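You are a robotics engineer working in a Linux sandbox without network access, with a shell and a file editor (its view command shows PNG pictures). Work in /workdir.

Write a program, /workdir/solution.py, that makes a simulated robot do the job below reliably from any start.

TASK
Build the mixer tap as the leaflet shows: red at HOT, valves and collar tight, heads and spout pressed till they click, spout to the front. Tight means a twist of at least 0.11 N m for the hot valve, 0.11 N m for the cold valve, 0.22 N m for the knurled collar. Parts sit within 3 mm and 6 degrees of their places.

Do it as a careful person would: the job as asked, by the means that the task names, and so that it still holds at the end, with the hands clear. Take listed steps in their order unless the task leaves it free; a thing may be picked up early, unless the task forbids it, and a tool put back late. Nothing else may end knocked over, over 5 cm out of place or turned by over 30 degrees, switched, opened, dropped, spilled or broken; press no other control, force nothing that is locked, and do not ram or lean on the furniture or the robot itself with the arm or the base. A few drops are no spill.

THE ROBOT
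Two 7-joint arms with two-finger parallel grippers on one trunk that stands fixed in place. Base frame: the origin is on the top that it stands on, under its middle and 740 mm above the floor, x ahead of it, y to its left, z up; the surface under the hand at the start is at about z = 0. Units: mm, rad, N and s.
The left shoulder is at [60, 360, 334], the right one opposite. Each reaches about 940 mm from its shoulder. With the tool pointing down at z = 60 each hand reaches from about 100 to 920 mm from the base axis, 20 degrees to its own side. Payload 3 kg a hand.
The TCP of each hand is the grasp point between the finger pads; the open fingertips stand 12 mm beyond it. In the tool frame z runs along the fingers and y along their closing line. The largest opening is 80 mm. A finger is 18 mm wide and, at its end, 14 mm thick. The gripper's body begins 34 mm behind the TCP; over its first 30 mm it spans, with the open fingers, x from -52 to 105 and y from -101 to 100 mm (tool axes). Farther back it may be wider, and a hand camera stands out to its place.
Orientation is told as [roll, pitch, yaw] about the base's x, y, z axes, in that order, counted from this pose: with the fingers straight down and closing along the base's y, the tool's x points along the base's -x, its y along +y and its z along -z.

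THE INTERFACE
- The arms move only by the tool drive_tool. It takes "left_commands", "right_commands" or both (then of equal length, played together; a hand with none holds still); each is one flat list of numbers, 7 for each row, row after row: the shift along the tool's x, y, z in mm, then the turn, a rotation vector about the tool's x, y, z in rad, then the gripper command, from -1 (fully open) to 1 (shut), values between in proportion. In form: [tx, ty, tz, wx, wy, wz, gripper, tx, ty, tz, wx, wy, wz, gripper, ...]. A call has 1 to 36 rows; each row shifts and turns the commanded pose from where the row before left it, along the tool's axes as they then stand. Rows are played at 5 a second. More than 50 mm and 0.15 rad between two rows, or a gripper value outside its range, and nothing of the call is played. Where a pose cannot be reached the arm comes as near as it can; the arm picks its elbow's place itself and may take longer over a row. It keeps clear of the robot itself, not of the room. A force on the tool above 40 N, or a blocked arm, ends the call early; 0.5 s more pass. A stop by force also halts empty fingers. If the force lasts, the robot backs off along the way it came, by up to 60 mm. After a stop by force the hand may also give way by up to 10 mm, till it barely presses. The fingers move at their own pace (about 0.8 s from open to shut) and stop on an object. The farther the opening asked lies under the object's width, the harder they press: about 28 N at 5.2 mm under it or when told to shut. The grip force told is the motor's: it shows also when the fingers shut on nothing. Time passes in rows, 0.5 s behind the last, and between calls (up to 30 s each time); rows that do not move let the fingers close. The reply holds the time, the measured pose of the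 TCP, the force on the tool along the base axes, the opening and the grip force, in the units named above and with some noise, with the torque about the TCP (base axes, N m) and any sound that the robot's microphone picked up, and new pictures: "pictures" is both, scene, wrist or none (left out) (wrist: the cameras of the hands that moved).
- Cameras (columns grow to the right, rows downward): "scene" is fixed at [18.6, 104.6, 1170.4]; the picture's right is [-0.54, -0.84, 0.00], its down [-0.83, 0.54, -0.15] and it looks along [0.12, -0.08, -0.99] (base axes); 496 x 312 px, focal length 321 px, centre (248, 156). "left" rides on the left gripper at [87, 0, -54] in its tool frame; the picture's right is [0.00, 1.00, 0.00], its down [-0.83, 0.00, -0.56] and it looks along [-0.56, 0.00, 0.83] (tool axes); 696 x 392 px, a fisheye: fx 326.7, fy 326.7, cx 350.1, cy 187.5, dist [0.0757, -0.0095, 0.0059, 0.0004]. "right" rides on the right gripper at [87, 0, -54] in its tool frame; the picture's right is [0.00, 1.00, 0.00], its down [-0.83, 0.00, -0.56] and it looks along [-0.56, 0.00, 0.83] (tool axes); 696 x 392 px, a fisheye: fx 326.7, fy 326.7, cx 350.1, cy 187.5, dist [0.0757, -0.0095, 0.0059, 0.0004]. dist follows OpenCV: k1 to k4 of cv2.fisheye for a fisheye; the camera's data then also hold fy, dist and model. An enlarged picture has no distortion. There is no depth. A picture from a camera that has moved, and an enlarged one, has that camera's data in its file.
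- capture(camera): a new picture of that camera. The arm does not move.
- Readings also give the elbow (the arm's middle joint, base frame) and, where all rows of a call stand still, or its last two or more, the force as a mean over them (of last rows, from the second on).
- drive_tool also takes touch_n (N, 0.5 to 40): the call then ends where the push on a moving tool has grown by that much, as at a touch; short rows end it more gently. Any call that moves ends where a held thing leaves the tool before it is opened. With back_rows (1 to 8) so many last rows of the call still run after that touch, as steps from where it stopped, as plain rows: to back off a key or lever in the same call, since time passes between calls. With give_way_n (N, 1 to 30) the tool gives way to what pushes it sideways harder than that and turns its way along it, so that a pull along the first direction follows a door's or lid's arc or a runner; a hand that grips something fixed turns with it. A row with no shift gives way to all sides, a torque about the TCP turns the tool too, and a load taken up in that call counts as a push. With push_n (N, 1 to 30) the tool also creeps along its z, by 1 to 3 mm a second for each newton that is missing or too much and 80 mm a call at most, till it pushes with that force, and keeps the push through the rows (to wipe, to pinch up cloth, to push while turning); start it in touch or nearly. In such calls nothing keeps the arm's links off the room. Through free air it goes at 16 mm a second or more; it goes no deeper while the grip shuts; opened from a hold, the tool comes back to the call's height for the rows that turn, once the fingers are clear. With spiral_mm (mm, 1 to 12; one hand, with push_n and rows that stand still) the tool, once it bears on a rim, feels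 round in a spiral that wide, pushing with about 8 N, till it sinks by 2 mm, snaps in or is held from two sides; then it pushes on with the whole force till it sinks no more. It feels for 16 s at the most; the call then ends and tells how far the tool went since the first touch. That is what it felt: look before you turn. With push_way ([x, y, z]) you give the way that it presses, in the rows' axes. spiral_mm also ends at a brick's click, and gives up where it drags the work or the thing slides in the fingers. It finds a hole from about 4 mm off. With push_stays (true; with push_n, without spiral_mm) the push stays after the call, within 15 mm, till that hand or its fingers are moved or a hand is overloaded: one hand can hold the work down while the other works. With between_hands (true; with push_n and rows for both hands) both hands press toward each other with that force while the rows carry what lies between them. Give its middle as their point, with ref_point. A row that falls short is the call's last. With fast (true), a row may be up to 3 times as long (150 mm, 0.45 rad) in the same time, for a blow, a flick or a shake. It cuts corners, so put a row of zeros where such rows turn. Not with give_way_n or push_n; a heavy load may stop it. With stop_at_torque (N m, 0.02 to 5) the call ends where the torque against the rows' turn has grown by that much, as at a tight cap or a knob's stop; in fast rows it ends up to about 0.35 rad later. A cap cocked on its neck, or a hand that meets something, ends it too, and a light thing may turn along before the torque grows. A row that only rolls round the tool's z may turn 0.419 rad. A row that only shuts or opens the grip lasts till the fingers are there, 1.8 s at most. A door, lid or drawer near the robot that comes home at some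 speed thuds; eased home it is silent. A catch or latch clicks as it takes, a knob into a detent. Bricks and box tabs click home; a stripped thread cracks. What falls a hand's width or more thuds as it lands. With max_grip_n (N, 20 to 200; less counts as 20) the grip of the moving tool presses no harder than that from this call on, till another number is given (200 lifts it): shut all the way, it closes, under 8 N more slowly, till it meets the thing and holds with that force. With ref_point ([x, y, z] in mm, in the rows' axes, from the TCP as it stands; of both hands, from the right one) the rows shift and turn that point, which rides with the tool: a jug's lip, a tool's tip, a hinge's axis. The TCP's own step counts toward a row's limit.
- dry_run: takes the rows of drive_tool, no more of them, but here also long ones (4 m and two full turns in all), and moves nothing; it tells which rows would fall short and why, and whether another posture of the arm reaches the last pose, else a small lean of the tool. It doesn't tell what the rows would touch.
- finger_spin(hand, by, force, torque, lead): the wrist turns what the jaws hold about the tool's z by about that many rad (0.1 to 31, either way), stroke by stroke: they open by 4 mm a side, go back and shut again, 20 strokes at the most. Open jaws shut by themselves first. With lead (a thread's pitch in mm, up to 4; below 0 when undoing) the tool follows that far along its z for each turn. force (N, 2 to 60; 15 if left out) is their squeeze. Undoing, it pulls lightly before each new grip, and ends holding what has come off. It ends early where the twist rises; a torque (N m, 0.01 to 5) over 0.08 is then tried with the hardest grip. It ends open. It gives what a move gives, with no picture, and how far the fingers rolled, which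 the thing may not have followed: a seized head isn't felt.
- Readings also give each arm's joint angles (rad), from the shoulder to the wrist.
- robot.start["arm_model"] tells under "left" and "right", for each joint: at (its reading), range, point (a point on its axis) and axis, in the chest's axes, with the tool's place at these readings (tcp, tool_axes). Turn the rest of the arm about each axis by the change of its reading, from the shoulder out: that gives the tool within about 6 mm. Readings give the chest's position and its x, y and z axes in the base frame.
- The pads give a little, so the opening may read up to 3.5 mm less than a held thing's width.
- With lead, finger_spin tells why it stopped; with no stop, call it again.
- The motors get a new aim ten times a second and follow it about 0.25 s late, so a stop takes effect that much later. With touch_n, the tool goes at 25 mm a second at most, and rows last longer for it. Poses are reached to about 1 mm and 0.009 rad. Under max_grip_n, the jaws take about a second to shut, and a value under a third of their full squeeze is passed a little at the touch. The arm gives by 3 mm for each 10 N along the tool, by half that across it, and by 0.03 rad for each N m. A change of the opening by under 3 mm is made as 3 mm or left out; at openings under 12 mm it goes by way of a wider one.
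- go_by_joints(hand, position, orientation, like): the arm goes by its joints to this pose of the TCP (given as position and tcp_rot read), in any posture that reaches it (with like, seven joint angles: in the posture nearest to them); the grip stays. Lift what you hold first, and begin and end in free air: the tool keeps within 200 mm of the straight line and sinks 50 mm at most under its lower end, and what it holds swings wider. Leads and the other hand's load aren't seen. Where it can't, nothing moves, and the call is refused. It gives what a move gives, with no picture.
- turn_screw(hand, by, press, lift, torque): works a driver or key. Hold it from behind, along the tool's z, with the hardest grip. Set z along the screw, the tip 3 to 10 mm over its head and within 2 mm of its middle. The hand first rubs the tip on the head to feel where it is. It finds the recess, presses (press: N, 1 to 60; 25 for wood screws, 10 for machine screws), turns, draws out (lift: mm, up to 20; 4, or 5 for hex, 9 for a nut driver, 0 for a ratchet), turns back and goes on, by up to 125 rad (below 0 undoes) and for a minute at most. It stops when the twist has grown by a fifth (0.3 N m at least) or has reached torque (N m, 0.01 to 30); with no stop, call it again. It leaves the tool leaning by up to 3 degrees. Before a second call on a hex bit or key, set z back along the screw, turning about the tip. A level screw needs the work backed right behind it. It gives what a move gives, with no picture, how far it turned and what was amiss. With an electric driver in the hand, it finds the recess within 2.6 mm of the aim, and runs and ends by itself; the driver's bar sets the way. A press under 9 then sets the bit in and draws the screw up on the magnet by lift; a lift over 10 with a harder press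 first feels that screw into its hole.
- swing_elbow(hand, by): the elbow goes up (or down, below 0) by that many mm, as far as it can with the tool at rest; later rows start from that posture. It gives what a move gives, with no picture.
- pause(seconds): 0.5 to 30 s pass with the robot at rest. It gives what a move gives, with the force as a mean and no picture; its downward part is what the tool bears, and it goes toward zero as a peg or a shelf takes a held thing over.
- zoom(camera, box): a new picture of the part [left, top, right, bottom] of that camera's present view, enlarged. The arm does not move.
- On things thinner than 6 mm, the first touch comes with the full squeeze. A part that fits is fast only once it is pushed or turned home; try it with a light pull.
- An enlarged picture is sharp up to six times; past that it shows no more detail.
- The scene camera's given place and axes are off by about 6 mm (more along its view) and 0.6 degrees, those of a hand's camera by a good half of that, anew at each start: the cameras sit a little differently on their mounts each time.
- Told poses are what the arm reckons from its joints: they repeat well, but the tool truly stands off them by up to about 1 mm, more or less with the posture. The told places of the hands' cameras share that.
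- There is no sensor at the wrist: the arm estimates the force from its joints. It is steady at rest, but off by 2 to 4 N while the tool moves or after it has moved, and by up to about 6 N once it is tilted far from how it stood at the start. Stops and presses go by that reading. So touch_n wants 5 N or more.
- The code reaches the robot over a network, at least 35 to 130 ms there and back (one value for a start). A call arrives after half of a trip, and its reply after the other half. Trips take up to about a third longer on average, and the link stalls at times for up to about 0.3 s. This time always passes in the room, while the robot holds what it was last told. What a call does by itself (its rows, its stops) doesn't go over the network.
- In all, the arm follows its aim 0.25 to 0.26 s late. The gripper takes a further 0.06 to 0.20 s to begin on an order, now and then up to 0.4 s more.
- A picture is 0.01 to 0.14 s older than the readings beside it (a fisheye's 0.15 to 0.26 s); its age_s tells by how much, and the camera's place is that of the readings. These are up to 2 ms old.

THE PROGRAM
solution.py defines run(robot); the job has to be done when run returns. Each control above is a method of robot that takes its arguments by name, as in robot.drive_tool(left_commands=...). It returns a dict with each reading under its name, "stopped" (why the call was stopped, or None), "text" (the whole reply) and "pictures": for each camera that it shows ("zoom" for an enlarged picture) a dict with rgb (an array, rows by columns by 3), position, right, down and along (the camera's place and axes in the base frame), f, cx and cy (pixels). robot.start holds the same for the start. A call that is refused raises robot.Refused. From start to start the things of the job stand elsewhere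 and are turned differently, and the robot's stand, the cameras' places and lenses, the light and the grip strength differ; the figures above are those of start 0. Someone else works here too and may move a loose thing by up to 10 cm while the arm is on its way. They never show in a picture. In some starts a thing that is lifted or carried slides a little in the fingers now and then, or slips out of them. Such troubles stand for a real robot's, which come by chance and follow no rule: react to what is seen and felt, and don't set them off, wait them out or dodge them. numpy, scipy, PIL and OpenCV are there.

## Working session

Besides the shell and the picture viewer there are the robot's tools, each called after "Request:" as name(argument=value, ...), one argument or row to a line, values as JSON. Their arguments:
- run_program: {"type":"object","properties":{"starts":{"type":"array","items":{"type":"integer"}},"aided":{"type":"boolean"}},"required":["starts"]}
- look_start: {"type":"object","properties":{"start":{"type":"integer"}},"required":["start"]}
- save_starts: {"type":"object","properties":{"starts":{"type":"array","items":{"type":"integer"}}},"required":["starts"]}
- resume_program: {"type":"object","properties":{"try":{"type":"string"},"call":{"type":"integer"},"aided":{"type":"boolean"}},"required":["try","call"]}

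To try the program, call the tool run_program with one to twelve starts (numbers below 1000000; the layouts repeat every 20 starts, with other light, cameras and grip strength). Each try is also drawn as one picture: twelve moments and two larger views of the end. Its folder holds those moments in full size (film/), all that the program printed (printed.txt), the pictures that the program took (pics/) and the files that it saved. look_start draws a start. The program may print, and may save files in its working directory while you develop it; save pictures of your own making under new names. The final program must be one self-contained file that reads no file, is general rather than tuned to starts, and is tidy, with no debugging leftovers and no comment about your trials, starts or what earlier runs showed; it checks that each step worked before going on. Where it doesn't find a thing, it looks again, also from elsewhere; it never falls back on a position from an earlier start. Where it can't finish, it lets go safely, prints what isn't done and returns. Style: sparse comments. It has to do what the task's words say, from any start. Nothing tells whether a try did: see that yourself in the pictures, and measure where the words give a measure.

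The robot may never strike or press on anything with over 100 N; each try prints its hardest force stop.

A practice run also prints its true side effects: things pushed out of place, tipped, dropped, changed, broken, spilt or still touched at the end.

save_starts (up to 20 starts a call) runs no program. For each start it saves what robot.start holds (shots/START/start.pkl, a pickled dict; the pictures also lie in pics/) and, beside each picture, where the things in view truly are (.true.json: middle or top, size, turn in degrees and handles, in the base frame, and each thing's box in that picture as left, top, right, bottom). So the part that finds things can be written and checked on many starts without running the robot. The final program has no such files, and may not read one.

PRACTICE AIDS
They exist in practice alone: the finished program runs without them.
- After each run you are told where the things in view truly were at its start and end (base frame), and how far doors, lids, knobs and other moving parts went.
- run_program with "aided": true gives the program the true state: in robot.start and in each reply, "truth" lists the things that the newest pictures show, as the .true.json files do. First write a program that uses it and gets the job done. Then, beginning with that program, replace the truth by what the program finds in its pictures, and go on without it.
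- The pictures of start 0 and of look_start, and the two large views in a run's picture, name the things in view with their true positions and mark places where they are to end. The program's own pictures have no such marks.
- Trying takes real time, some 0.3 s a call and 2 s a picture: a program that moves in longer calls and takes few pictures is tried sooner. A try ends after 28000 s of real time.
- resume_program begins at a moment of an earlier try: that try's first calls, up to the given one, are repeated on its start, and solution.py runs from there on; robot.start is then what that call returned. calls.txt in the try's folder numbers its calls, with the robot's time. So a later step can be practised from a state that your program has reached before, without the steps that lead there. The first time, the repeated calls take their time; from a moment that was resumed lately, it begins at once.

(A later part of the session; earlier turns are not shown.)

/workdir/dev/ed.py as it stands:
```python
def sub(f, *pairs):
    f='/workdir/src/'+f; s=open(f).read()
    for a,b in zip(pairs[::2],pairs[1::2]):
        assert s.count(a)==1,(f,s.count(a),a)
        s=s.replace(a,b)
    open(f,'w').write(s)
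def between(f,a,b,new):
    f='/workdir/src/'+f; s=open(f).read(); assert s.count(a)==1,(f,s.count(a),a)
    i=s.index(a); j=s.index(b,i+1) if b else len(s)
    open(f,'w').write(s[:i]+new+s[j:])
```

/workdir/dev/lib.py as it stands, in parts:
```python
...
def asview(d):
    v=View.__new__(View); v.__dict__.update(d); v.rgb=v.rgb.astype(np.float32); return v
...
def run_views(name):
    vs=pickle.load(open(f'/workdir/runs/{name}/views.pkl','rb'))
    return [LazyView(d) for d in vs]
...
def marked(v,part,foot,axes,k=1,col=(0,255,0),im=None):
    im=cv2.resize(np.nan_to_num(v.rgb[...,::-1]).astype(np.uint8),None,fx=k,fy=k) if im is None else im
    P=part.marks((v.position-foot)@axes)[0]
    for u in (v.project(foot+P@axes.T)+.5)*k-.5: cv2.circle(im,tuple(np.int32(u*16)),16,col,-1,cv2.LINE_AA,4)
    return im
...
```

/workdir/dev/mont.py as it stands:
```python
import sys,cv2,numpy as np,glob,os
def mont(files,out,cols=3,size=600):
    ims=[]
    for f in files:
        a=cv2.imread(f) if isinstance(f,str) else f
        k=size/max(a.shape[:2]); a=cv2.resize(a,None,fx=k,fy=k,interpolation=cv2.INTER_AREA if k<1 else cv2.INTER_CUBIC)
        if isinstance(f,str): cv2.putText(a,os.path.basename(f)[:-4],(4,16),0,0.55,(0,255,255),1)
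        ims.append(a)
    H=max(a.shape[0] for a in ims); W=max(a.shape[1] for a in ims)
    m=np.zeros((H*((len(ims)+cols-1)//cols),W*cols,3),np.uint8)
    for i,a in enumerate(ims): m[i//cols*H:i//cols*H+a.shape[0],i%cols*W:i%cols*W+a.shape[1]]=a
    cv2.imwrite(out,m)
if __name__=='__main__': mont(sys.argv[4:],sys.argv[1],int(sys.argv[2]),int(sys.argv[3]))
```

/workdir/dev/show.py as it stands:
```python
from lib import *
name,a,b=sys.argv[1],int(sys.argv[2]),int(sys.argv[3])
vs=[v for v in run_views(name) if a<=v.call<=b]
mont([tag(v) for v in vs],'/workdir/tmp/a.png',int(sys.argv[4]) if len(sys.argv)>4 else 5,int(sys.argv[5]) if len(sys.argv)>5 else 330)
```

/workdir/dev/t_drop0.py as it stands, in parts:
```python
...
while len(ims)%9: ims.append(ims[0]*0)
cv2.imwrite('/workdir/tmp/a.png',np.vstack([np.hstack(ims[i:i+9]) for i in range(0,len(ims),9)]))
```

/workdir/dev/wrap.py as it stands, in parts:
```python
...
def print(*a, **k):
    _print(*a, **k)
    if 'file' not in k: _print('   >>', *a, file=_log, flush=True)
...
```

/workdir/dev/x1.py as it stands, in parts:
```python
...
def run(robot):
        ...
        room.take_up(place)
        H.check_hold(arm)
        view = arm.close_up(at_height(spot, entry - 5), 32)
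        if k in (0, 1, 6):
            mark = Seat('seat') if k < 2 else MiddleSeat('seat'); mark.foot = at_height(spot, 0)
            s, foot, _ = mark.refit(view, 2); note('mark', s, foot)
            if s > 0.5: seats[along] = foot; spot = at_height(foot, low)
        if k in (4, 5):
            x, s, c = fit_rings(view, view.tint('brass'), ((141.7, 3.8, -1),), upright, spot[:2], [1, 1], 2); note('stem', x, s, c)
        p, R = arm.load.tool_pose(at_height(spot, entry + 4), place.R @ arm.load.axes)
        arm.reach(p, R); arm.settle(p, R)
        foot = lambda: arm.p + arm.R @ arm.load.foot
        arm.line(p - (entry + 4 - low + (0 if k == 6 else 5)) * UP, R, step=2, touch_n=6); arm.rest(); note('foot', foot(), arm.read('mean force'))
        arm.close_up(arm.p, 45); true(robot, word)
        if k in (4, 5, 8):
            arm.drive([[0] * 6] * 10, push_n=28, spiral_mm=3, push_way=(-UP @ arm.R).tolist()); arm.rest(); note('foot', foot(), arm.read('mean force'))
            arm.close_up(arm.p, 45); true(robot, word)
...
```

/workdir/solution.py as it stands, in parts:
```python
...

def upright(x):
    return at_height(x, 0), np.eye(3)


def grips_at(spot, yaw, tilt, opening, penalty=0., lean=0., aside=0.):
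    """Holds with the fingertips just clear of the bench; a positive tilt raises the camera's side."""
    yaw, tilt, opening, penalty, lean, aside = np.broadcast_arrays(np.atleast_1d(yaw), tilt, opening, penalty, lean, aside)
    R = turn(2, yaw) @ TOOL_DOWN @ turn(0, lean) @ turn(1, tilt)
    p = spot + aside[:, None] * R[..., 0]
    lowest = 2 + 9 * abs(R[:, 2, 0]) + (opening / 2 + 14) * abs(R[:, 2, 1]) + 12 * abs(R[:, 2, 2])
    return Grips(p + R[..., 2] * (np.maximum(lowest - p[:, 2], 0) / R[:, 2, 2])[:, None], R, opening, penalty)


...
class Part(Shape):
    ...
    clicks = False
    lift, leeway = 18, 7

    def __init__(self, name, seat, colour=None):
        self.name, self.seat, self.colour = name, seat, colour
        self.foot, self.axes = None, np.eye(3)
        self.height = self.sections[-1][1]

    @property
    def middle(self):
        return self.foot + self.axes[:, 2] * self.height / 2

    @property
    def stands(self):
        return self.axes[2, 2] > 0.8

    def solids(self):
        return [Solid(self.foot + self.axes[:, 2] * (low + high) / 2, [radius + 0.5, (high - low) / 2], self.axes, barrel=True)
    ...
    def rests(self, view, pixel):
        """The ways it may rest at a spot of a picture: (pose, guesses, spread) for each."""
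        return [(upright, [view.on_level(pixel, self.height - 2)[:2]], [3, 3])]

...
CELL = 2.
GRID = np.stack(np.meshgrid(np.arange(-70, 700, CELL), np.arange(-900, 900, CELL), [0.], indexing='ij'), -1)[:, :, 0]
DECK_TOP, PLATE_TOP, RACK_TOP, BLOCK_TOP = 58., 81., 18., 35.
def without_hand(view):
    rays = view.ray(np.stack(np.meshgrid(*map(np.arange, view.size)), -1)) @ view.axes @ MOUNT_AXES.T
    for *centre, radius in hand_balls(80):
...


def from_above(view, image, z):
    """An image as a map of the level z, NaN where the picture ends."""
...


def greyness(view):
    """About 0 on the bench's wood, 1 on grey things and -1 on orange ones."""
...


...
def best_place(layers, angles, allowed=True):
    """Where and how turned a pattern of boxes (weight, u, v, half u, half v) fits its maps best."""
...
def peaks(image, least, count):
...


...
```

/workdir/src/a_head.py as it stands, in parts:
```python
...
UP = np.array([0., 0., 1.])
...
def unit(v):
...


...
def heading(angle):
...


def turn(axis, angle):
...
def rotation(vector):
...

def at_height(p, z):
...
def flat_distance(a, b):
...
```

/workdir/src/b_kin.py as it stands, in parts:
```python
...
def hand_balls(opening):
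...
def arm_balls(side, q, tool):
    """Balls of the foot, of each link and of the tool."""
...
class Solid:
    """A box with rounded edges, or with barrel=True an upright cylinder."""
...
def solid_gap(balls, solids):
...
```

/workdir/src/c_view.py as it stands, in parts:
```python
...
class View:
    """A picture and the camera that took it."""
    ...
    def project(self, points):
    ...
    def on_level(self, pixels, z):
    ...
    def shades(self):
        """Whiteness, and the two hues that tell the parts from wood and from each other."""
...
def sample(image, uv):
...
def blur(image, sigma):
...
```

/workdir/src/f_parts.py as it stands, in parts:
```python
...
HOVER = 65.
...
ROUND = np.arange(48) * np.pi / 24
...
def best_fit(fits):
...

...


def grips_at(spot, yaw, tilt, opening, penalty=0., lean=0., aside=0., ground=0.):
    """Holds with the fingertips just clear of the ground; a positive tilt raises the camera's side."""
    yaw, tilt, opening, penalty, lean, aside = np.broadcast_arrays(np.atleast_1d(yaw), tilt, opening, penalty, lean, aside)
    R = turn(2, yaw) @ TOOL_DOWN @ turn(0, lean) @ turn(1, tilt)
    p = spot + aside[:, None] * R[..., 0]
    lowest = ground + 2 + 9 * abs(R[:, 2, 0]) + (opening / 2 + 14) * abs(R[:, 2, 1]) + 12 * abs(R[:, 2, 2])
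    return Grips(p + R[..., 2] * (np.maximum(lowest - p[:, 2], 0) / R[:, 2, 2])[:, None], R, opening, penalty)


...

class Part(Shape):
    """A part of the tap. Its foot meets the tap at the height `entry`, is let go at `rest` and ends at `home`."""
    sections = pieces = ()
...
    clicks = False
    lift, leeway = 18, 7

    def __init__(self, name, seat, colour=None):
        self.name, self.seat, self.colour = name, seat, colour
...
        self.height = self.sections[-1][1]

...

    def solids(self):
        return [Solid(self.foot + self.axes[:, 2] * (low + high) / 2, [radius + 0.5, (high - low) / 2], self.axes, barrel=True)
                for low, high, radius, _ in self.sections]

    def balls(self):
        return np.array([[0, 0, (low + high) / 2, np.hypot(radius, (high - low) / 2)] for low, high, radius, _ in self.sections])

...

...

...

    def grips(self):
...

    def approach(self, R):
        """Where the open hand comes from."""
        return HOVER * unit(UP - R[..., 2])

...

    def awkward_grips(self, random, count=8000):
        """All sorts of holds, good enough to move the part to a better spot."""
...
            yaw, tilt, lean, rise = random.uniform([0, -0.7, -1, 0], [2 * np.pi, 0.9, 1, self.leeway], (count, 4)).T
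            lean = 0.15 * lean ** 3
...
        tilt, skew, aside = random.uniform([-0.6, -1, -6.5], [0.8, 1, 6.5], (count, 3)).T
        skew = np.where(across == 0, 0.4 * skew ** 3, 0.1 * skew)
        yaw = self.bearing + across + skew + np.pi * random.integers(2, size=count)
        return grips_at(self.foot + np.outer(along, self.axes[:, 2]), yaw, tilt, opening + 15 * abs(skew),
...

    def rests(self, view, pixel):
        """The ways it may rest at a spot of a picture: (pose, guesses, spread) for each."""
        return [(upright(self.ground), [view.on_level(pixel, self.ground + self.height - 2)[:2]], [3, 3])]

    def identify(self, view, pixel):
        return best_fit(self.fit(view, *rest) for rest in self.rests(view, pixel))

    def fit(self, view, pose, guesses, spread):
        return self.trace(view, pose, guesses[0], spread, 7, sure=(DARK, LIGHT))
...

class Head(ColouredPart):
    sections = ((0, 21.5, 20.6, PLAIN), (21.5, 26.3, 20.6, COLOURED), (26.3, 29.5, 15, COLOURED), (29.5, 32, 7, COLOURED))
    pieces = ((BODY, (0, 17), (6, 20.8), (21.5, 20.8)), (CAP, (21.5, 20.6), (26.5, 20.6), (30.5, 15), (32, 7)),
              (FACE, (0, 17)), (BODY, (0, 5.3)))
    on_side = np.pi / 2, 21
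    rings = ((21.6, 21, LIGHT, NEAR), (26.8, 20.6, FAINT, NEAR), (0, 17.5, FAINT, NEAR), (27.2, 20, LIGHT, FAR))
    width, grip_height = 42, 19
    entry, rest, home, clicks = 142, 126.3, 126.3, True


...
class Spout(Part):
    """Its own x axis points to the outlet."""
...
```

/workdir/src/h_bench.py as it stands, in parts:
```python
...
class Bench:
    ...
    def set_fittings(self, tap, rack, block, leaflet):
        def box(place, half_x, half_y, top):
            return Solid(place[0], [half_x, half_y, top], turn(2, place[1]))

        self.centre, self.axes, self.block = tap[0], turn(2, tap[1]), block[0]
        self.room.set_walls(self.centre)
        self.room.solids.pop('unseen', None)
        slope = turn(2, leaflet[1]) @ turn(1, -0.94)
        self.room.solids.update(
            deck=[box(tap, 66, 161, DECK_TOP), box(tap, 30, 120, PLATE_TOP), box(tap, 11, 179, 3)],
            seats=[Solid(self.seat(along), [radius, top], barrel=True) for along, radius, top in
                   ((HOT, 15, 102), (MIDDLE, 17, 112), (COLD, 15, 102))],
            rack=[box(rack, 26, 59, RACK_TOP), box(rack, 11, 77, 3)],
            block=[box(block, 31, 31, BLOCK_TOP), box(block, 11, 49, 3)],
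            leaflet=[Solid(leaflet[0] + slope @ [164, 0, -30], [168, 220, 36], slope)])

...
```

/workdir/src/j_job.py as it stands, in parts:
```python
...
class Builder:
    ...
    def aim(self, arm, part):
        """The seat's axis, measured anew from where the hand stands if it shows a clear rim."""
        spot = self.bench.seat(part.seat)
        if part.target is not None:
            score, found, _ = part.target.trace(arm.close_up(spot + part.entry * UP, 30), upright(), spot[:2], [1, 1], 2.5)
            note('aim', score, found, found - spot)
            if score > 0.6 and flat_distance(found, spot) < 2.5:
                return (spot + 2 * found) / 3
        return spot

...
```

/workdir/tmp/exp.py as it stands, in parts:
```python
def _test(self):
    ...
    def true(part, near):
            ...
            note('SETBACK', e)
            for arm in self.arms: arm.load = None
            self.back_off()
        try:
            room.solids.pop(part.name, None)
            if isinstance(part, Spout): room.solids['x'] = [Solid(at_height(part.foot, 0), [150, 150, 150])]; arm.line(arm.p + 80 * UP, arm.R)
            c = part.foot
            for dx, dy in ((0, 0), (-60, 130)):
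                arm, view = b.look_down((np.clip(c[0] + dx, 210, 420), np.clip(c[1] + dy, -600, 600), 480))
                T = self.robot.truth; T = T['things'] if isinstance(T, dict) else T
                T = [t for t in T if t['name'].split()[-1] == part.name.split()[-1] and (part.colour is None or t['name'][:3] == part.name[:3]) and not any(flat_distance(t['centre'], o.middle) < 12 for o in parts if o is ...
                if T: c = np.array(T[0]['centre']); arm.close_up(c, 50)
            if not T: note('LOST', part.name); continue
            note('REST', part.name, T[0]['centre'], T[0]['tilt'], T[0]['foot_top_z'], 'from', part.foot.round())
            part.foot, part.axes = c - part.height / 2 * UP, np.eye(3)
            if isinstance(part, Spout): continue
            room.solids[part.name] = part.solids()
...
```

```bash
cd /workdir/dev && python - <<'E'
from ed import *
sub('f_parts.py',
'''def upright(x):
    return at_height(x, 0), np.eye(3)
''','''def upright(z=0.):
    return lambda x: (at_height(x, z), np.eye(3))
''',
'''lean=0., aside=0.):
    """Holds with the fingertips just clear of the bench;''','''lean=0., aside=0., ground=0.):
    """Holds with the fingertips just clear of the ground;''',
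'''lowest = 2 + 9''','''lowest = ground + 2 + 9''',
'''        self.fits = fits
''','')
between('f_parts.py','''class Part(Shape):''','''    def rests(self, view, pixel):''','''class Part(Shape):
    """A part of the tap. Its foot meets the tap at the height `entry`, is let go at `rest` and ends at `home`."""
    sections = pieces = ()
    width = grip_height = entry = rest = home = twist = target = on_side = None
    clicks = False
    lift, leeway = 18, 7

    def __init__(self, name, seat, colour=None):
        self.name, self.seat, self.colour = name, seat, colour
        self.foot, self.axes, self.ground = None, np.eye(3), 0.
        self.height = self.sections[-1][1]

    kind = property(lambda self: (type(self), self.colour))
    middle = property(lambda self: self.foot + self.axes[:, 2] * self.height / 2)
    bearing = property(lambda self: np.arctan2(self.axes[1, 2], self.axes[0, 2]))
    stands = property(lambda self: self.axes[2, 2] > 0.8)
    lies = property(lambda self: abs(self.axes[2, 2]) <= 0.8)
    toppled = property(lambda self: self.on_side is not None and not self.stands)

    def solids(self):
        return [Solid(self.foot + self.axes[:, 2] * (low + high) / 2, [radius + 0.5, (high - low) / 2], self.axes, barrel=True)
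                for low, high, radius, _ in self.sections]

    def balls(self):
        return np.array([[0, 0, (low + high) / 2, np.hypot(radius, (high - low) / 2)] for low, high, radius, _ in self.sections])

    def foot_at(self, spot, axes):
        """Where its foot is when it touches down with its middle over a spot."""
        rise = np.mean(axes[..., 2, 2])
        depth = max(radius * np.sqrt(abs(1 - rise ** 2)) - (z - self.height / 2) * rise for *ends, radius, _ in self.sections for z in ends)
        return spot + depth * UP - axes[..., 2] * self.height / 2

    def settle(self):
        """Lets it fall from how it was held to the nearest way of resting on the bench."""
        axes = turn(2, self.bearing) @ turn(1, np.pi / 2) if self.lies else turn(1, 0 if self.stands else np.pi)
        self.foot, self.axes, self.ground = self.foot_at(at_height(self.middle, 0), axes), axes, 0.

    def grip_spot(self):
        if self.toppled:
            return self.foot + self.axes[:, 2] * self.height * (0.7 if self.lies else 0.3)
        return self.foot + self.grip_height * UP

    def grips(self):
        """Groups of grips that hold the part alike, the best first. Those of a toppled part allow a quarter turn."""
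        if self.toppled:
            return [grips_at(self.grip_spot(), self.bearing + swing if self.lies else ROUND, tilt, self.width + 18, ground=self.ground)
                    for swing, tilt in ((0, 0.85), (np.pi, -0.5))]
        return [grips_at(self.grip_spot(), ROUND, tilt, self.width + 14, 2 * abs(tilt), ground=self.ground) for tilt in (0, 0.3, -0.3, 0.6)]

    def approach(self, R):
        """Where the open hand comes from."""
        return HOVER * unit(UP - R[..., 2])

    def side_holds(self):
        """Penalty, place along it, turn of the hand and opening of each way to take it when it lies."""
        return [(0, self.height / 2, 0, self.width + 12), (0.3, self.height / 2, np.pi / 2, self.height + 12)]

    def awkward_grips(self, random, count=8000):
        """All sorts of holds, good enough to move the part to a better spot."""
        if not self.lies:
            yaw, tilt, lean, rise = random.uniform([0, -0.7, -1, 0], [2 * np.pi, 0.9, 1, self.leeway], (count, 4)).T
            lean = 0.15 * lean ** 3
            spots = self.grip_spot() + np.outer(rise - self.width / 2 * abs(lean), UP)
            return grips_at(spots, yaw, tilt, self.width + 9 + 20 * abs(lean), abs(tilt) + 5 * abs(lean) + rise / 8, lean, ground=self.ground)
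        penalty, along, across, opening = random.choice(np.array(self.side_holds()), count).T
        tilt, skew, aside = random.uniform([-0.6, -1, -6.5], [0.8, 1, 6.5], (count, 3)).T
        skew = np.where(across == 0, 0.4 * skew ** 3, 0.1 * skew)
        yaw = self.bearing + across + skew + np.pi * random.integers(2, size=count)
        return grips_at(self.foot + np.outer(along, self.axes[:, 2]), yaw, tilt, opening + 15 * abs(skew),
                        penalty + abs(tilt) + 3 * abs(skew) + abs(aside) / 10, aside=aside, ground=self.ground)

''')
between('f_parts.py','''    @property
    def bearing(self):''','''class Head(''','''    def grips(self):
        if self.stands:
            return super().grips()
        return [grips_at(self.foot + 26.5 * self.axes[:, 2], self.bearing, tilt, 38, 0.75 - tilt, ground=self.ground) for tilt in (0.75, 0.6)]

    def side_holds(self):
        return [(0, 24, 0, 33), (0.2, 5, 0, 26), (0.3, 16, 0, 33), (0.3, 32, 0, 33), (0.5, 29, np.pi / 2, 67), (1.2, 49, 0, 18)]

    def lying(self, x):
        return at_height(x, self.ground + 11.3) - 20 * heading(x[2]), turn(2, x[2]) @ turn(1, np.pi / 2)

    def rests(self, view, pixel):
        spot = view.on_level(pixel, self.ground + 14)
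        return [(upright(self.ground + 4), [view.on_level(pixel, self.ground + 40)[:2]], [3, 3]),
                (self.lying, [at_height(spot + along * heading(a), a) for a in ROUND[::2] for along in (-14, 0, 14)], [3, 3, 0.2])]


''')
sub('f_parts.py','''[(upright, [view.on_level(pixel, self.height - 2)[:2]], [3, 3])]''','''[(upright(self.ground), [view.on_level(pixel, self.ground + self.height - 2)[:2]], [3, 3])]''')
sub('j_job.py','upright, spot[:2]','upright(), spot[:2]')
open('/workdir/src/g_survey.py','a').write('''

def changed_spots(view, earlier):
    """Spots that differ from an earlier view from the same place or, without one, from their surroundings."""
    now = from_above(view, view.shades(), 15)
    if earlier is None:
        before = cv2.medianBlur(np.uint8(np.clip(np.nan_to_num(now) * 30 + 80, 0, 255)), 51) / np.float32(30) - 8 / 3
    else:
        before = from_above(earlier, earlier.shades(), 15)
    change = np.nan_to_num(now - before - np.nanmedian(now - before, (0, 1)))
    change = np.minimum(np.linalg.norm(blur(change, 1.2) - blur(change, 12), axis=2), 0.3)
    return [GRID[cell] + 15 * UP for cell in peaks(blur(change, 7), 0.045, 40)]
''')
E
cat > t_chg.py <<'E'
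from lib import *
def things(v): return v.truth['things'] if isinstance(v.truth,dict) else v.truth
for r in sys.argv[1:]:
    V=[v for v in run_views(r) if v.who[0]=='look_down']; first=V[:6]; seen=set()
    def solid(v):
        w=asview(dict(v.__dict__,rgb=v.rgb)); return without_hand(w)
    for v in V[:5:-1]:
        k=[i for i,f in enumerate(first) if np.linalg.norm(f.position-v.position)<8]
        if not k or k[0] in seen: continue
        seen.add(k[0]); f=first[k[0]]
        new=[t for t in things(v) if all(flat_distance(t['centre'],o['centre'])>8 for g in first for o in things(g))]
        out=[]
        for e in (solid(f),None):
            S=changed_spots(solid(v),e); out.append(f'n{len(S)}')
            for t in new:
                d=[flat_distance(v.on_level(v.project(np.array(t['centre'])),15),s) for s in S] or [999]
                if abs(t['centre'][1]-v.position[1])<300: out.append(f"{t['name'][-4:]}#{np.argmin(d)}:{min(d):.0f}")
            out.append('|')
        print(r[-2:],v.position[1].round(),*out)
E
python t_chg.py 032_start{10,16,17,2,4,7} 031_start{1,5}
```

```text
10 -540.0 n39 head#5:2 head#1:12 | n40 head#12:4 head#11:107 |
10 -330.0 n39 head#17:8 head#1:34 | n40 head#1:95 head#8:133 |
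10 -111.0 n40 | n40 |
10 541.0 n33 roud#9:4 roud#8:5 | n40 roud#3:102 roud#18:4 |
10 331.0 n40 roud#7:6 roud#12:3 | n40 roud#21:8 roud#25:3 |
10 110.0 n40 roud#20:175 roud#12:4 | n40 roud#2:78 roud#30:5 |
16 -539.0 n27 head#14:2 head#10:1 | n40 head#22:2 head#19:1 |
16 -329.0 n34 head#4:2 head#5:5 | n40 head#18:3 head#19:5 |
16 -108.0 n36 head#7:3 pout#5:44 | n40 head#12:2 pout#32:64 |
16 540.0 n32 bush#13:4 | n40 bush#38:4 |
16 331.0 n40 bush#15:3 | n40 bush#12:81 |
16 110.0 n38 bush#17:3 pout#11:60 | n40 bush#37:1 pout#32:66 |
17 -541.0 n16 roud#15:138 head#9:8 | n40 roud#15:44 head#25:6 |
17 -331.0 n36 roud#11:14 head#12:5 pout#5:74 | n40 roud#10:64 head#14:215 pout#18:43 |
17 -110.0 n37 roud#9:17 bush#11:19 pout#3:91 | n40 roud#9:52 bush#36:72 pout#22:37 |
17 542.0 n36 | n40 |
17 331.0 n40 roud#4:9 bush#23:13 | n40 roud#30:13 bush#15:102 |
17 112.0 n40 roud#2:14 bush#20:22 pout#4:82 | n40 roud#25:13 bush#32:109 pout#13:97 |
t2 -539.0 n31 head#2:4 head#0:20 | n40 head#12:4 head#20:87 |
t2 -329.0 n23 head#1:6 head#0:9 | n40 head#10:7 head#27:66 |
t2 -109.0 n37 roud#9:4 head#2:29 | n40 roud#34:7 head#33:61 |
t2 536.0 n26 roud#5:1 | n40 roud#38:1 |
t2 327.0 n28 roud#8:1 roud#9:6 | n40 roud#36:5 roud#39:5 |
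t2 106.0 n38 roud#6:3 roud#7:6 | n40 roud#39:4 roud#35:4 |
t4 -536.0 n18 head#6:4 head#10:8 | n40 head#21:4 head#17:3 |
t4 -326.0 n35 head#5:1 head#7:6 pout#9:48 | n40 head#21:1 head#19:9 pout#8:75 |
t4 -106.0 n35 roud#4:12 head#27:56 pout#5:83 | n40 roud#31:13 head#9:72 pout#28:52 |
t4 543.0 n30 bush#8:5 | n40 bush#34:3 |
t4 333.0 n32 roud#6:9 bush#8:5 | n40 roud#29:9 bush#35:3 |
t4 113.0 n25 roud#5:4 pout#24:108 | n40 roud#32:4 pout#15:57 |
t7 -538.0 n27 bush#2:273 head#8:10 head#9:3 | n40 bush#1:53 head#23:11 head#24:3 |
t7 -328.0 n31 bush#3:271 head#3:4 head#4:2 | n40 bush#2:233 head#12:4 head#22:2 |
t7 -108.0 n40 bush#1:271 head#8:8 llar#5:32 | n40 bush#0:40 head#25:8 llar#34:58 |
t7 540.0 n20 | n40 |
t7 330.0 n38 | n40 |
t7 110.0 n37 llar#8:28 | n40 llar#32:28 |
t1 -544.0 n27 | n40 |
t1 -335.0 n34 | n40 |
t1 -114.0 n17 alve#2:2 | n40 alve#6:11 |
t1 109.0 n40 alve#1:6 alve#2:3 | n40 alve#5:45 alve#6:44 |
t1 329.0 n34 roud#7:38 alve#4:2 alve#0:5 | n40 roud#3:64 alve#7:14 alve#14:13 |
t1 539.0 n31 roud#1:7 alve#2:2 | n40 roud#19:5 alve#2:32 |
t5 542.0 n39 | n40 |
t5 -541.0 n37 | n40 |
t5 331.0 n40 roud#0:13 bush#4:10 alve#0:9 head#0:5 | n40 roud#2:32 bush#2:76 alve#2:28 head#2:15 |
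t5 -332.0 n28 llar#6:2 | n40 llar#11:0 |
t5 111.0 n40 roud#1:10 roud#0:8 bush#7:2 alve#0:5 head#0:3 alve#1:6 head#1:4 llar#5:2 flet#17:62 | n40 roud#4:18 roud#3:10 bush#7:96 alve#3:7 head#3:1 alve#4:14 head#4:4 llar#23:5 flet#34:102 |
t5 -111.0 n37 roud#1:5 bush#4:10 alve#1:7 head#1:18 llar#7:3 | n40 roud#5:22 bush#8:22 alve#5:20 head#5:11 llar#15:0 |
```

```bash
cd /workdir/dev && cat > t_chg2.py <<'E'
from lib import *
rows=[]
for r,k in (('032_start10',1),('032_start17',4),('031_start5',3)):
    V=[v for v in run_views(r) if v.who[0]=='look_down']; f=V[k]
    v=[v for v in V[6:] if np.linalg.norm(f.position-v.position)<8][-1]
    f,v=[without_hand(asview(dict(v.__dict__,rgb=v.rgb))) for v in (f,v)]
    a,b=[np.nan_to_num(from_above(w,w.rgb,15))[...,::-1].astype(np.uint8).copy() for w in (f,v)]
    d=from_above(v,v.shades(),15)-from_above(f,f.shades(),15); d=np.nan_to_num(d-np.nanmedian(d,(0,1))); c=np.minimum(np.linalg.norm(blur(d,1.2)-blur(d,12),axis=2),.3)
    for i,s in enumerate(changed_spots(v,f)): cv2.putText(b,str(i),(int((s[1]+900)/2),int((s[0]+70)/2)),0,.35,(0,255,255),1)
    j=int((v.position[1]+900)/2); rows.append(np.hstack([x[:,j-250:j+250] for x in (a,b,np.dstack([np.uint8(c*850)]*3))]))
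cv2.imwrite('/workdir/tmp/a.png',np.vstack(rows))
E
python t_chg2.py
```

```text
(no output)
```

View /workdir/tmp/a.png

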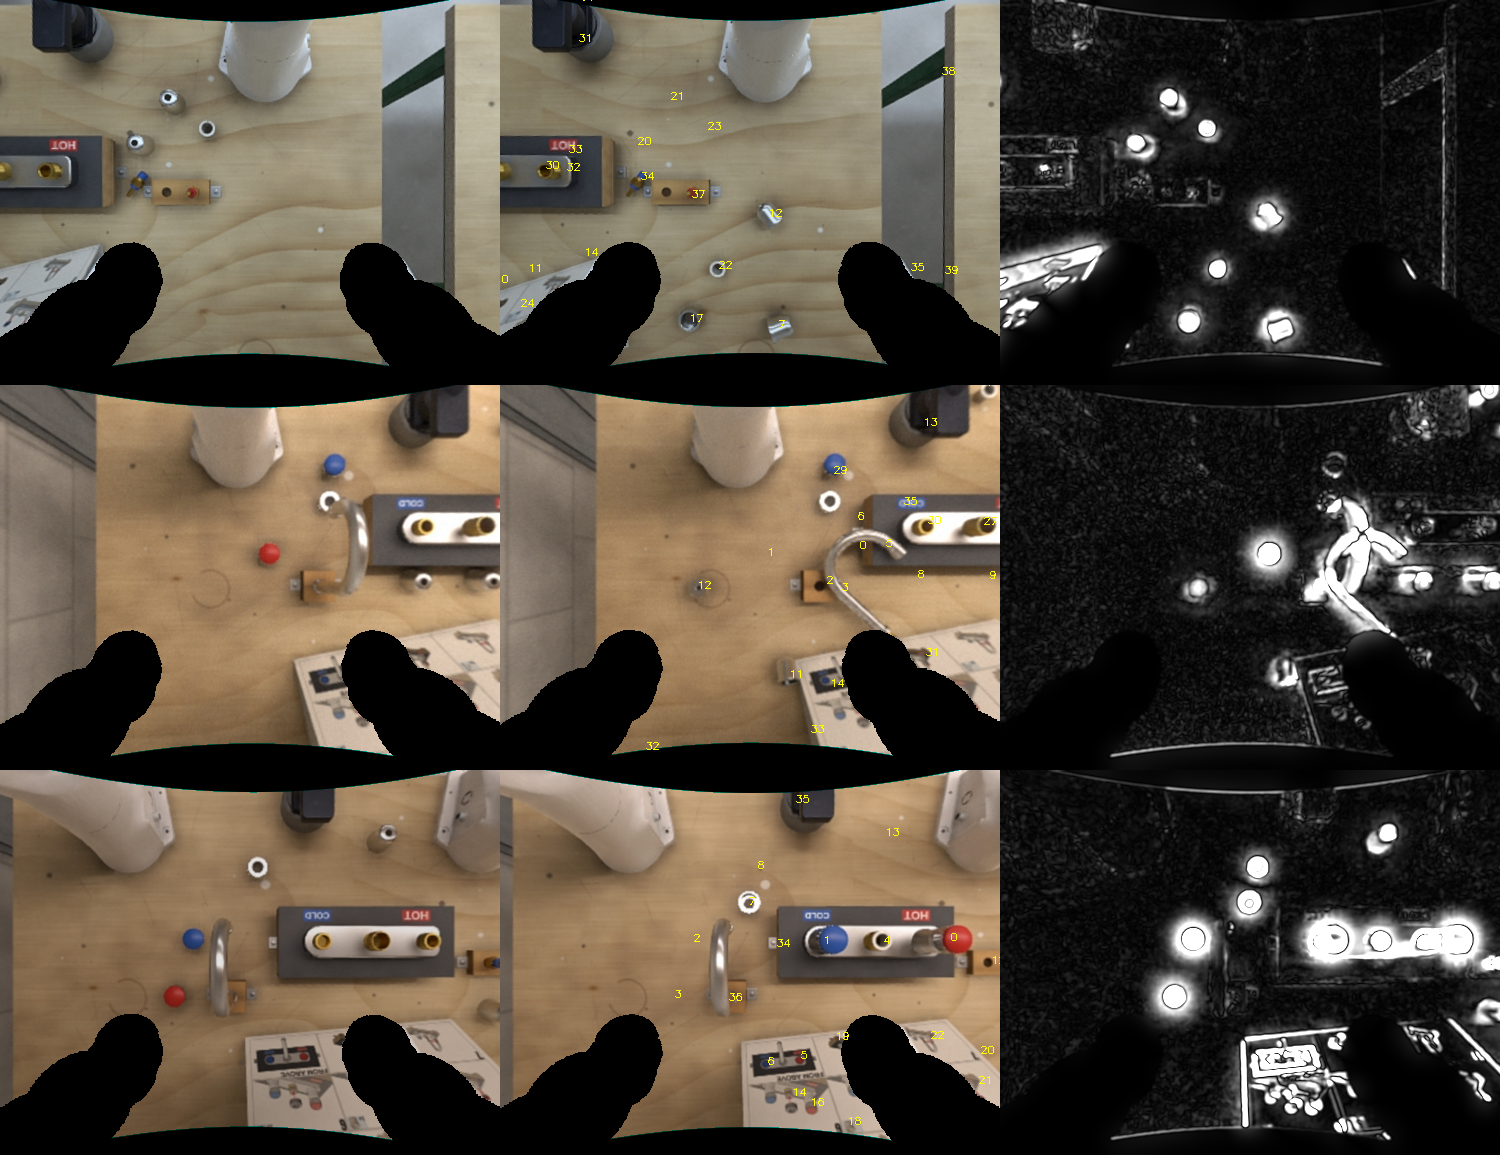

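```bash
cd /workdir/dev && cat > t_leaf.py <<'E'
from lib import *
def things(v): return (v.truth['things'] if isinstance(v.truth,dict) else v.truth) or []
for r in sorted(sum([glob.glob(f'/workdir/runs/{a}*') for a in sys.argv[1:]],[])):
    last={}
    for v in run_views(os.path.basename(r)):
        for t in things(v):
            if t['name'] in ('leaflet','thread tape reel'):
                o=last.get(t['name'])
                if o and flat_distance(o[1]['centre'],t['centre'])>1.5: print(r[-11:],t['name'],'calls',o[0],v.call,o[1]['centre'],t['centre'],o[1]['yaw'],t['yaw'],t['tilt'])
                last[t['name']]=(v.call,t)
E
python t_leaf.py 025 03
```

```text
/031_start5 leaflet calls 594 602 [544.0, 96.0, 133.0] [549.0, 89.0, 133.0] -85.0 -84.0 0
032_start16 leaflet calls 390 402 [605.0, 54.0, 133.0] [627.0, 57.0, 133.0] -91.0 -87.0 0
```

```bash
cd /workdir && awk '$1>=590 && $1<=603 || (p && /#/) {print} {p=($1>=590&&$1<=603)}' runs/031_start5/log.txt | cut -c1-230; ls runs/031_start5; grep -n "stopped\|STOP" runs/032_start10/log.txt | cut -c1-260 | head -5
```

```text
590 push_down<insert drive r {'right_commands': 10, 'push_n': 30, 'push_way': [0.0, 0.0, 1.0], 'give_way_n': 3} 848.0 [274.4, 191.1, 142.7] [-0.012, -0.016, 1.841] F [-0.5, -2.7, 29.1] Tz 0.04 w 41.8 q [ 1.27  0.38 -0.07  2.08  0.
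591 set_opening<let_go<insert drive r  849.6 [274.3, 191.0, 142.7] [-0.012, -0.017, 1.841] F [1.4, 0.8, 0.1] Tz 0.03 w 57.8 q [ 1.26  0.38 -0.06  2.09  0.04  0.65 -0.67]
592 line<withdraw<let_go drive r  852.0 [273.5, 187.6, 193.6] [-0.004, 0.0, 1.842] F [1.1, 1.4, 0.0] Tz -0.03 w 57.8 q [ 1.26  0.29 -0.06  2.06  0.02  0.78 -0.65]
594 close_up<view_of<done zoom r 
   # DONE hot head [274.5  191.38 123.3 ] ([275.0, 190.0, 143.0], -130.0, 2, [126.0, 160.0])
595 set_opening<take<fetch drive r  856.2 [273.5, 187.7, 194.2] [-0.004, 0.0, 1.842] F [0.6, 1.6, -0.6] Tz -0.01 w 54.8 q [ 1.26  0.29 -0.06  2.06  0.02  0.79 -0.65]
596 jump<travel<take_up go_by r  880.5 [496.2, 42.5, 218.5] [-0.434, 0.209, 1.927] F [1.4, 0.8, 0.5] Tz 0.11 w 54.8 q [ 1.12  0.2  -0.35  2.23 -0.65  0.48 -0.64]
597 jump<travel<take_up go_by r  882.9 [568.3, -134.8, 219.3] [-0.525, 0.421, 2.131] F [2.0, 1.2, 0.1] Tz -0.05 w 54.8 q [ 0.94  0.11 -0.59  2.39 -1.33  0.2  -0.61]
598 jump<travel<take_up go_by r  884.5 [499.6, -296.5, 179.8] [-0.352, 0.414, 2.468] F [1.2, 0.0, 0.3] Tz 0.23 w 54.8 q [ 0.69  0.01 -0.77  2.57 -1.94 -0.09 -0.66]
599 jump<travel<take_up go_by r  886.9 [240.9, -304.5, 96.6] [-0.134, -0.103, -2.742] F [1.3, 1.4, 0.3] Tz 0.14 w 54.8 q [ 0.96  0.19 -0.98  2.8  -2.57 -0.45 -0.95]
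600 jump<travel<take_up go_by r  888.0 [268.1, -223.8, 84.1] [0.002, -0.003, -2.224] F [0.7, -0.1, 0.1] Tz 0.06 w 54.8 q [ 1.23  0.23 -0.79  2.68 -2.65 -0.34 -0.94]
602 close_up<view_of<look_closely zoom r 
   # look cold head 0.94 [ 268.16 -223.36    0.  ] [0.32 0.78 0.  ] [1.   0.07 0.  ] [0. 0. 1.]
603 line<reach<descend drive r  890.0 [268.0, -224.1, 84.0] [0.0, -0.002, -2.15] F [0.1, 1.2, 0.6] Tz 0.12 w 54.8 q [ 1.2   0.22 -0.77  2.68 -2.66 -0.34 -1.  ]
calls.txt
film
film.png
log.txt
printed.txt
solution.py
state_1140.pkl
state_1567.pkl
state_159.pkl
state_1998.pkl
state_2437.pkl
state_280.pkl
state_2876.pkl
state_3306.pkl
state_334.pkl
state_353.pkl
state_371.pkl
state_3739.pkl
state_502.pkl
state_527.pkl
state_560.pkl
state_594.pkl
state_628.pkl
state_682.pkl
state_699.pkl
views
views.pkl
```

```bash
cd /workdir/dev && python - <<'E'
from lib import *
st=pickle.load(open('/workdir/runs/031_start5/state_594.pkl','rb'))
L=[Solid(*s) for s in st['solids']['leaflet']]; print(L[0].centre,np.degrees(np.arctan2(L[0].axes[1,0],L[0].axes[0,0])))
la=np.radians(5); le=np.array([544,96,0])-96.5*heading(la); sl=turn(2,la)@turn(1,-.94); T=[Solid(le+sl@[164,0,-30],[164,210,30],sl)]; print(T[0].centre)
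Q=np.array([[1.26,0.29,-0.06,2.06,0.02,0.79,-0.65],[1.12,0.2,-0.35,2.23,-0.65,0.48,-0.64],[0.94,0.11,-0.59,2.39,-1.33,0.2,-0.61],[0.69,0.01,-0.77,2.57,-1.94,-0.09,-0.66]])
for a,b in zip(Q,Q[1:]):
    B=np.concatenate(arm_balls('right',np.linspace(a,b,8),hand_balls(55.))[3:],-2); print(solid_gap(B,L).round(),solid_gap(B,T).round())
for r in sorted(glob.glob('/workdir/runs/031*')):
    f=sorted(glob.glob(r+'/state_*'))
    if not f: continue
    s=pickle.load(open(f[0],'rb'))['solids']['leaflet'][0]
    lf=[x for x in json.load(open(f'/workdir/shots/{r.split("start")[1]}/pics/000_scene.true.json'))['things'] if x['name']=='leaflet'][0]
    la=np.radians(lf['yaw']+90); le=at_height(lf['centre'],0)-96.5*heading(la); print(r[-2:],(s[0]-le-turn(2,la)@turn(1,-.94)@[164,0,-30]).round(),end=' ')
E
python show.py 031_start5 1 110 2>/dev/null | head -3; python - <<'E'
import cv2,numpy as np
a=cv2.imread('/workdir/runs/032_start10/film.png'); print(a.shape); cv2.imwrite('/workdir/tmp/a.png',cv2.resize(a,None,fx=.8,fy=.8))
E
```

```text
[568.49 102.54 114.75] 5.0
[568.36  98.13 114.75]
[184. 161. 141. 123. 107.  89.  73.  60.] [190. 167. 147. 129. 112.  94.  79.  66.]
[60. 49. 40. 33. 27. 23. 21. 20.] [66. 55. 46. 38. 32. 28. 26. 26.]
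[ 20.  26.  45.  60.  73.  91. 110. 130.] [ 26.  34.  53.  67.  81.  98. 118. 138.]
t1 [0. 5. 0.] 11 [2. 4. 0.] 12 [3. 6. 0.] 13 [1. 8. 0.] t5 [0. 4. 0.] t7 [1. 4. 0.] t8 [-1.  4.  0.] t9 [1. 5. 0.] (1000, 1280, 3)
```

View /workdir/tmp/a.png

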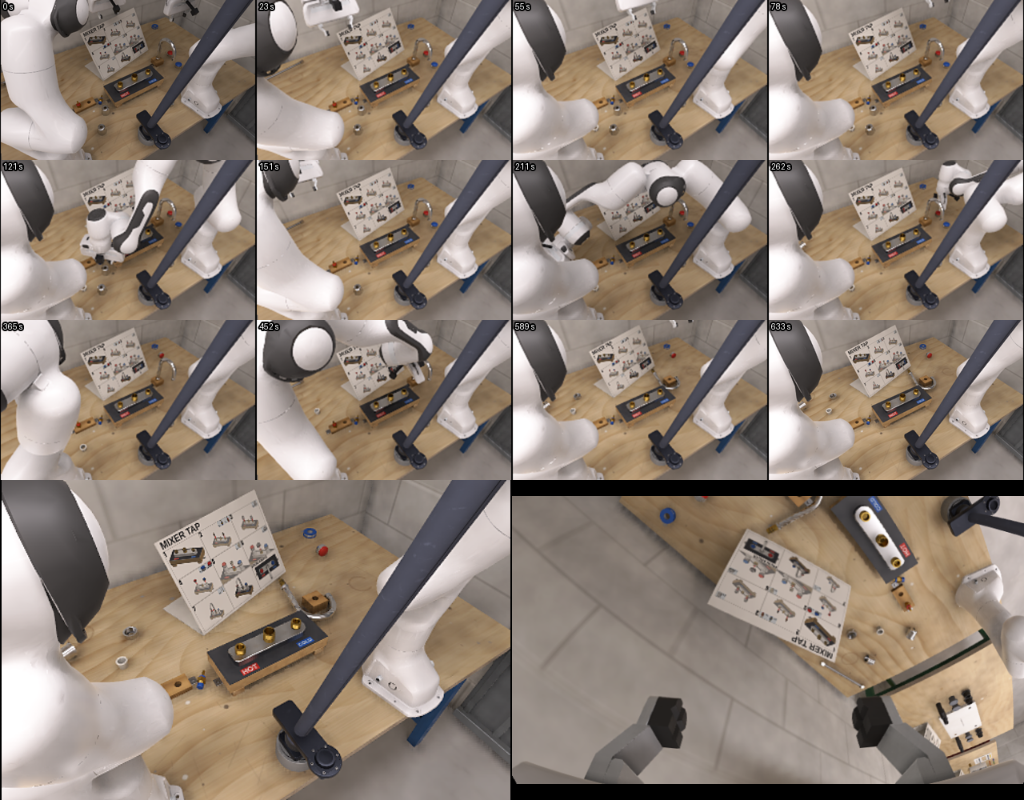

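```bash
cd /workdir/dev && python - <<'E'
from lib import *
la=np.radians(5); le=np.array([544,96,0])-96.5*heading(la); A=turn(2,la)
V=[v for v in run_views('031_start5') if v.who[0]=='look_down']
st=pickle.load(open('/workdir/shots/5/start.pkl','rb'))
def sv(p): return View(p,np.array(p['position']),np.array([p['right'],p['down'],p['along']]).T)
vs=[[v for v in V if abs(v.position[0]-380)<9 and abs(v.position[1]-y)<9][0] for y in (450,-230)]+[sv(st['pictures'][k]) for k in ('left','right')]
ims=[]
for v in vs:
    im=cv2.resize(v.rgb[...,::-1].astype(np.uint8),None,fx=1.3,fy=1.3)
    for y in (-210,210):
        for x,z,c in ((0,0,(0,255,0)),(193,266,(0,255,0)),(193,0,(0,255,0)),(150,266,(0,0,255)),(100,266,(255,0,0))):
            cv2.circle(im,tuple(np.int32(v.project(le+A@[x,y,z])*1.3)),3,c,-1)
    ims.append(im)
cv2.imwrite('/workdir/tmp/a.png',np.vstack([np.hstack(ims[:2]),np.hstack(ims[2:])]))
E
```

```text
(no output)
```

View /workdir/tmp/a.png

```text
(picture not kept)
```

```bash
cd /workdir/dev && python - <<'E'
from ed import *
sub('h_bench.py','turn(1, -0.94)','turn(1, -1.07)','''[Solid(leaflet[0] + slope @ [164, 0, -30], [168, 220, 36], slope)]''','''[Solid(leaflet[0] + slope @ [152, 0, -30], [158, 222, 36], slope)]''')
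sub('g_survey.py','np.arange(-70, 700, CELL)','np.arange(-70, 770, CELL)')
between('g_survey.py','def changed_spots',None,'''def contrast(image):
    image = np.nan_to_num(image - np.nanmedian(image, (0, 1)))
    return blur(np.minimum(np.linalg.norm(blur(image, 1.2) - blur(image, 12), axis=2), 0.3), 7)


def new_spots(view, earlier, allowed):
    """Spots that stand out from their surroundings, and from an earlier view of them if there is one."""
    now = from_above(view, view.shades(), 15)
    score = contrast(now)
    if earlier is not view:
        score = np.minimum(score, contrast(now - from_above(earlier, earlier.shades(), 15)))
    return [GRID[cell] + 15 * UP for cell in peaks(score * allowed * np.isfinite(now[..., 0]), 0.06, 30)]


def new_metal(view, earlier):
    """How much each pixel shows something grey that an earlier view from the same place did not."""
    pixels = np.stack(np.meshgrid(*map(np.arange, view.size)), -1)
    change = view.shades() - sample(earlier.shades(), earlier.project(view.on_level(pixels, 0)))
    change = np.linalg.norm(change - np.nanmedian(change, (0, 1)), axis=2)
    return np.nan_to_num(np.clip(np.minimum(change / 0.25, 0.5 + 2 * greyness(view)), 0, 1), nan=0.4)


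def find_fallen(spout, views, earlier):
    """The pose of a spout that lies on the bench or leans on something: a score, its foot and its axes."""
    metal = [new_metal(*pair) for pair in zip(views, earlier)]
    line = np.vstack([np.outer(np.arange(5, 50, 5), UP), spout.line()])
    middle = line.mean(0)
    level = np.nan_to_num(np.mean([from_above(view, image, 25) for view, image in zip(views, metal)], 0))

    def refined(axes):
        boxes = [(1, u, v, 8, 8) for u, v, _ in (line[::3] - middle) @ axes.T]
        _, spot, angle = best_place([(level, boxes)], ROUND[:12])
        x = np.r_[spot + 25 * UP, Rotation.from_matrix(turn(2, angle) @ axes).as_rotvec()]
        for sigma in (8, 5, 3):
            images = [blur(image, sigma) for image in metal]
            fit = least_squares(lambda x: np.ravel([
                1 - map_coordinates(image, view.project(x[:3] + (line - middle) @ rotation(-x[3:])).T[::-1], float, 1, cval=0.4)
                for view, image in zip(views, images)]), x, x_scale=[5, 5, 5, 0.05, 0.05, 0.05], max_nfev=30)
            x = fit.x
        return 1 - fit.fun.mean(), x[:3] - rotation(x[3:]) @ middle, rotation(x[3:])

    return best_fit(refined(turn(2, quarter) @ turn(0, side * np.pi / 2)) for quarter in ROUND[::12] for side in (1, -1))
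''')
E
cat > t_fall.py <<'E'
from lib import *
import time
def things(v): return v.truth['things'] if isinstance(v.truth,dict) else v.truth
solid=lambda v: without_hand(asview(dict(v.__dict__,rgb=v.rgb)))
ims=[]; sp=Spout('spout',0)
for r,y in (('10',-198),('16',27),('17',-72),('2',-84),('4',-38),('7',-40)):
    V=[v for v in run_views('032_start'+r) if v.who[0]=='look_down']; F=sorted(V[:6],key=lambda f:abs(f.position[1]-y))[:3]
    N=[[v for v in V[6:] if np.linalg.norm(f.position-v.position)<8][-1] for f in F]; t0=time.time()
    s,foot,axes=find_fallen(sp,[solid(v) for v in N],[solid(v) for v in F])
    print(r,round(s,2),foot+axes@[61,0,112],axes[2],[(t['centre'],t['tilt']) for t in things(N[0]) if 'swan' in t['name']],round(time.time()-t0,1))
    col=[]
    for v in N[:2]:
        im=marked(v,sp,foot,axes,1.5); c=np.clip(v.project(foot+axes@[61,0,112])*1.5,150,v.size*1.5-150).astype(int); col.append(im[c[1]-150:c[1]+150,c[0]-150:c[0]+150])
    ims.append(np.vstack(col))
cv2.imwrite('/workdir/tmp/a.png',np.hstack(ims))
E
python t_fall.py
```

```text
10 0.85 [ 382.69 -347.77  -46.23] [-0.   -0.64  0.77] [([317.0, -350.0, 115.0], 2)] 6.5
16 0.81 [483.96  -5.51 -25.5 ] [-0.01 -0.57  0.82] [([492.0, -9.0, 13.0], 91)] 6.2
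17 0.92 [ 317.54 -100.41   37.43] [ 0.09 -0.91  0.4 ] [([322.0, -98.0, 59.0], 90)] 7.0
2 0.85 [ 311.55 -142.1    65.75] [ 0.7  -0.71 -0.11] [([317.0, -250.0, 115.0], 2)] 7.0
4 0.86 [ 346.01 -104.91   -0.76] [-0.44 -0.72  0.53] [([348.0, -88.0, 31.0], 87)] 6.8
7 0.93 [ 207.35 -102.14  -60.59] [0.02 0.25 0.97] [([317.0, -150.0, 115.0], 2)] 7.5
```

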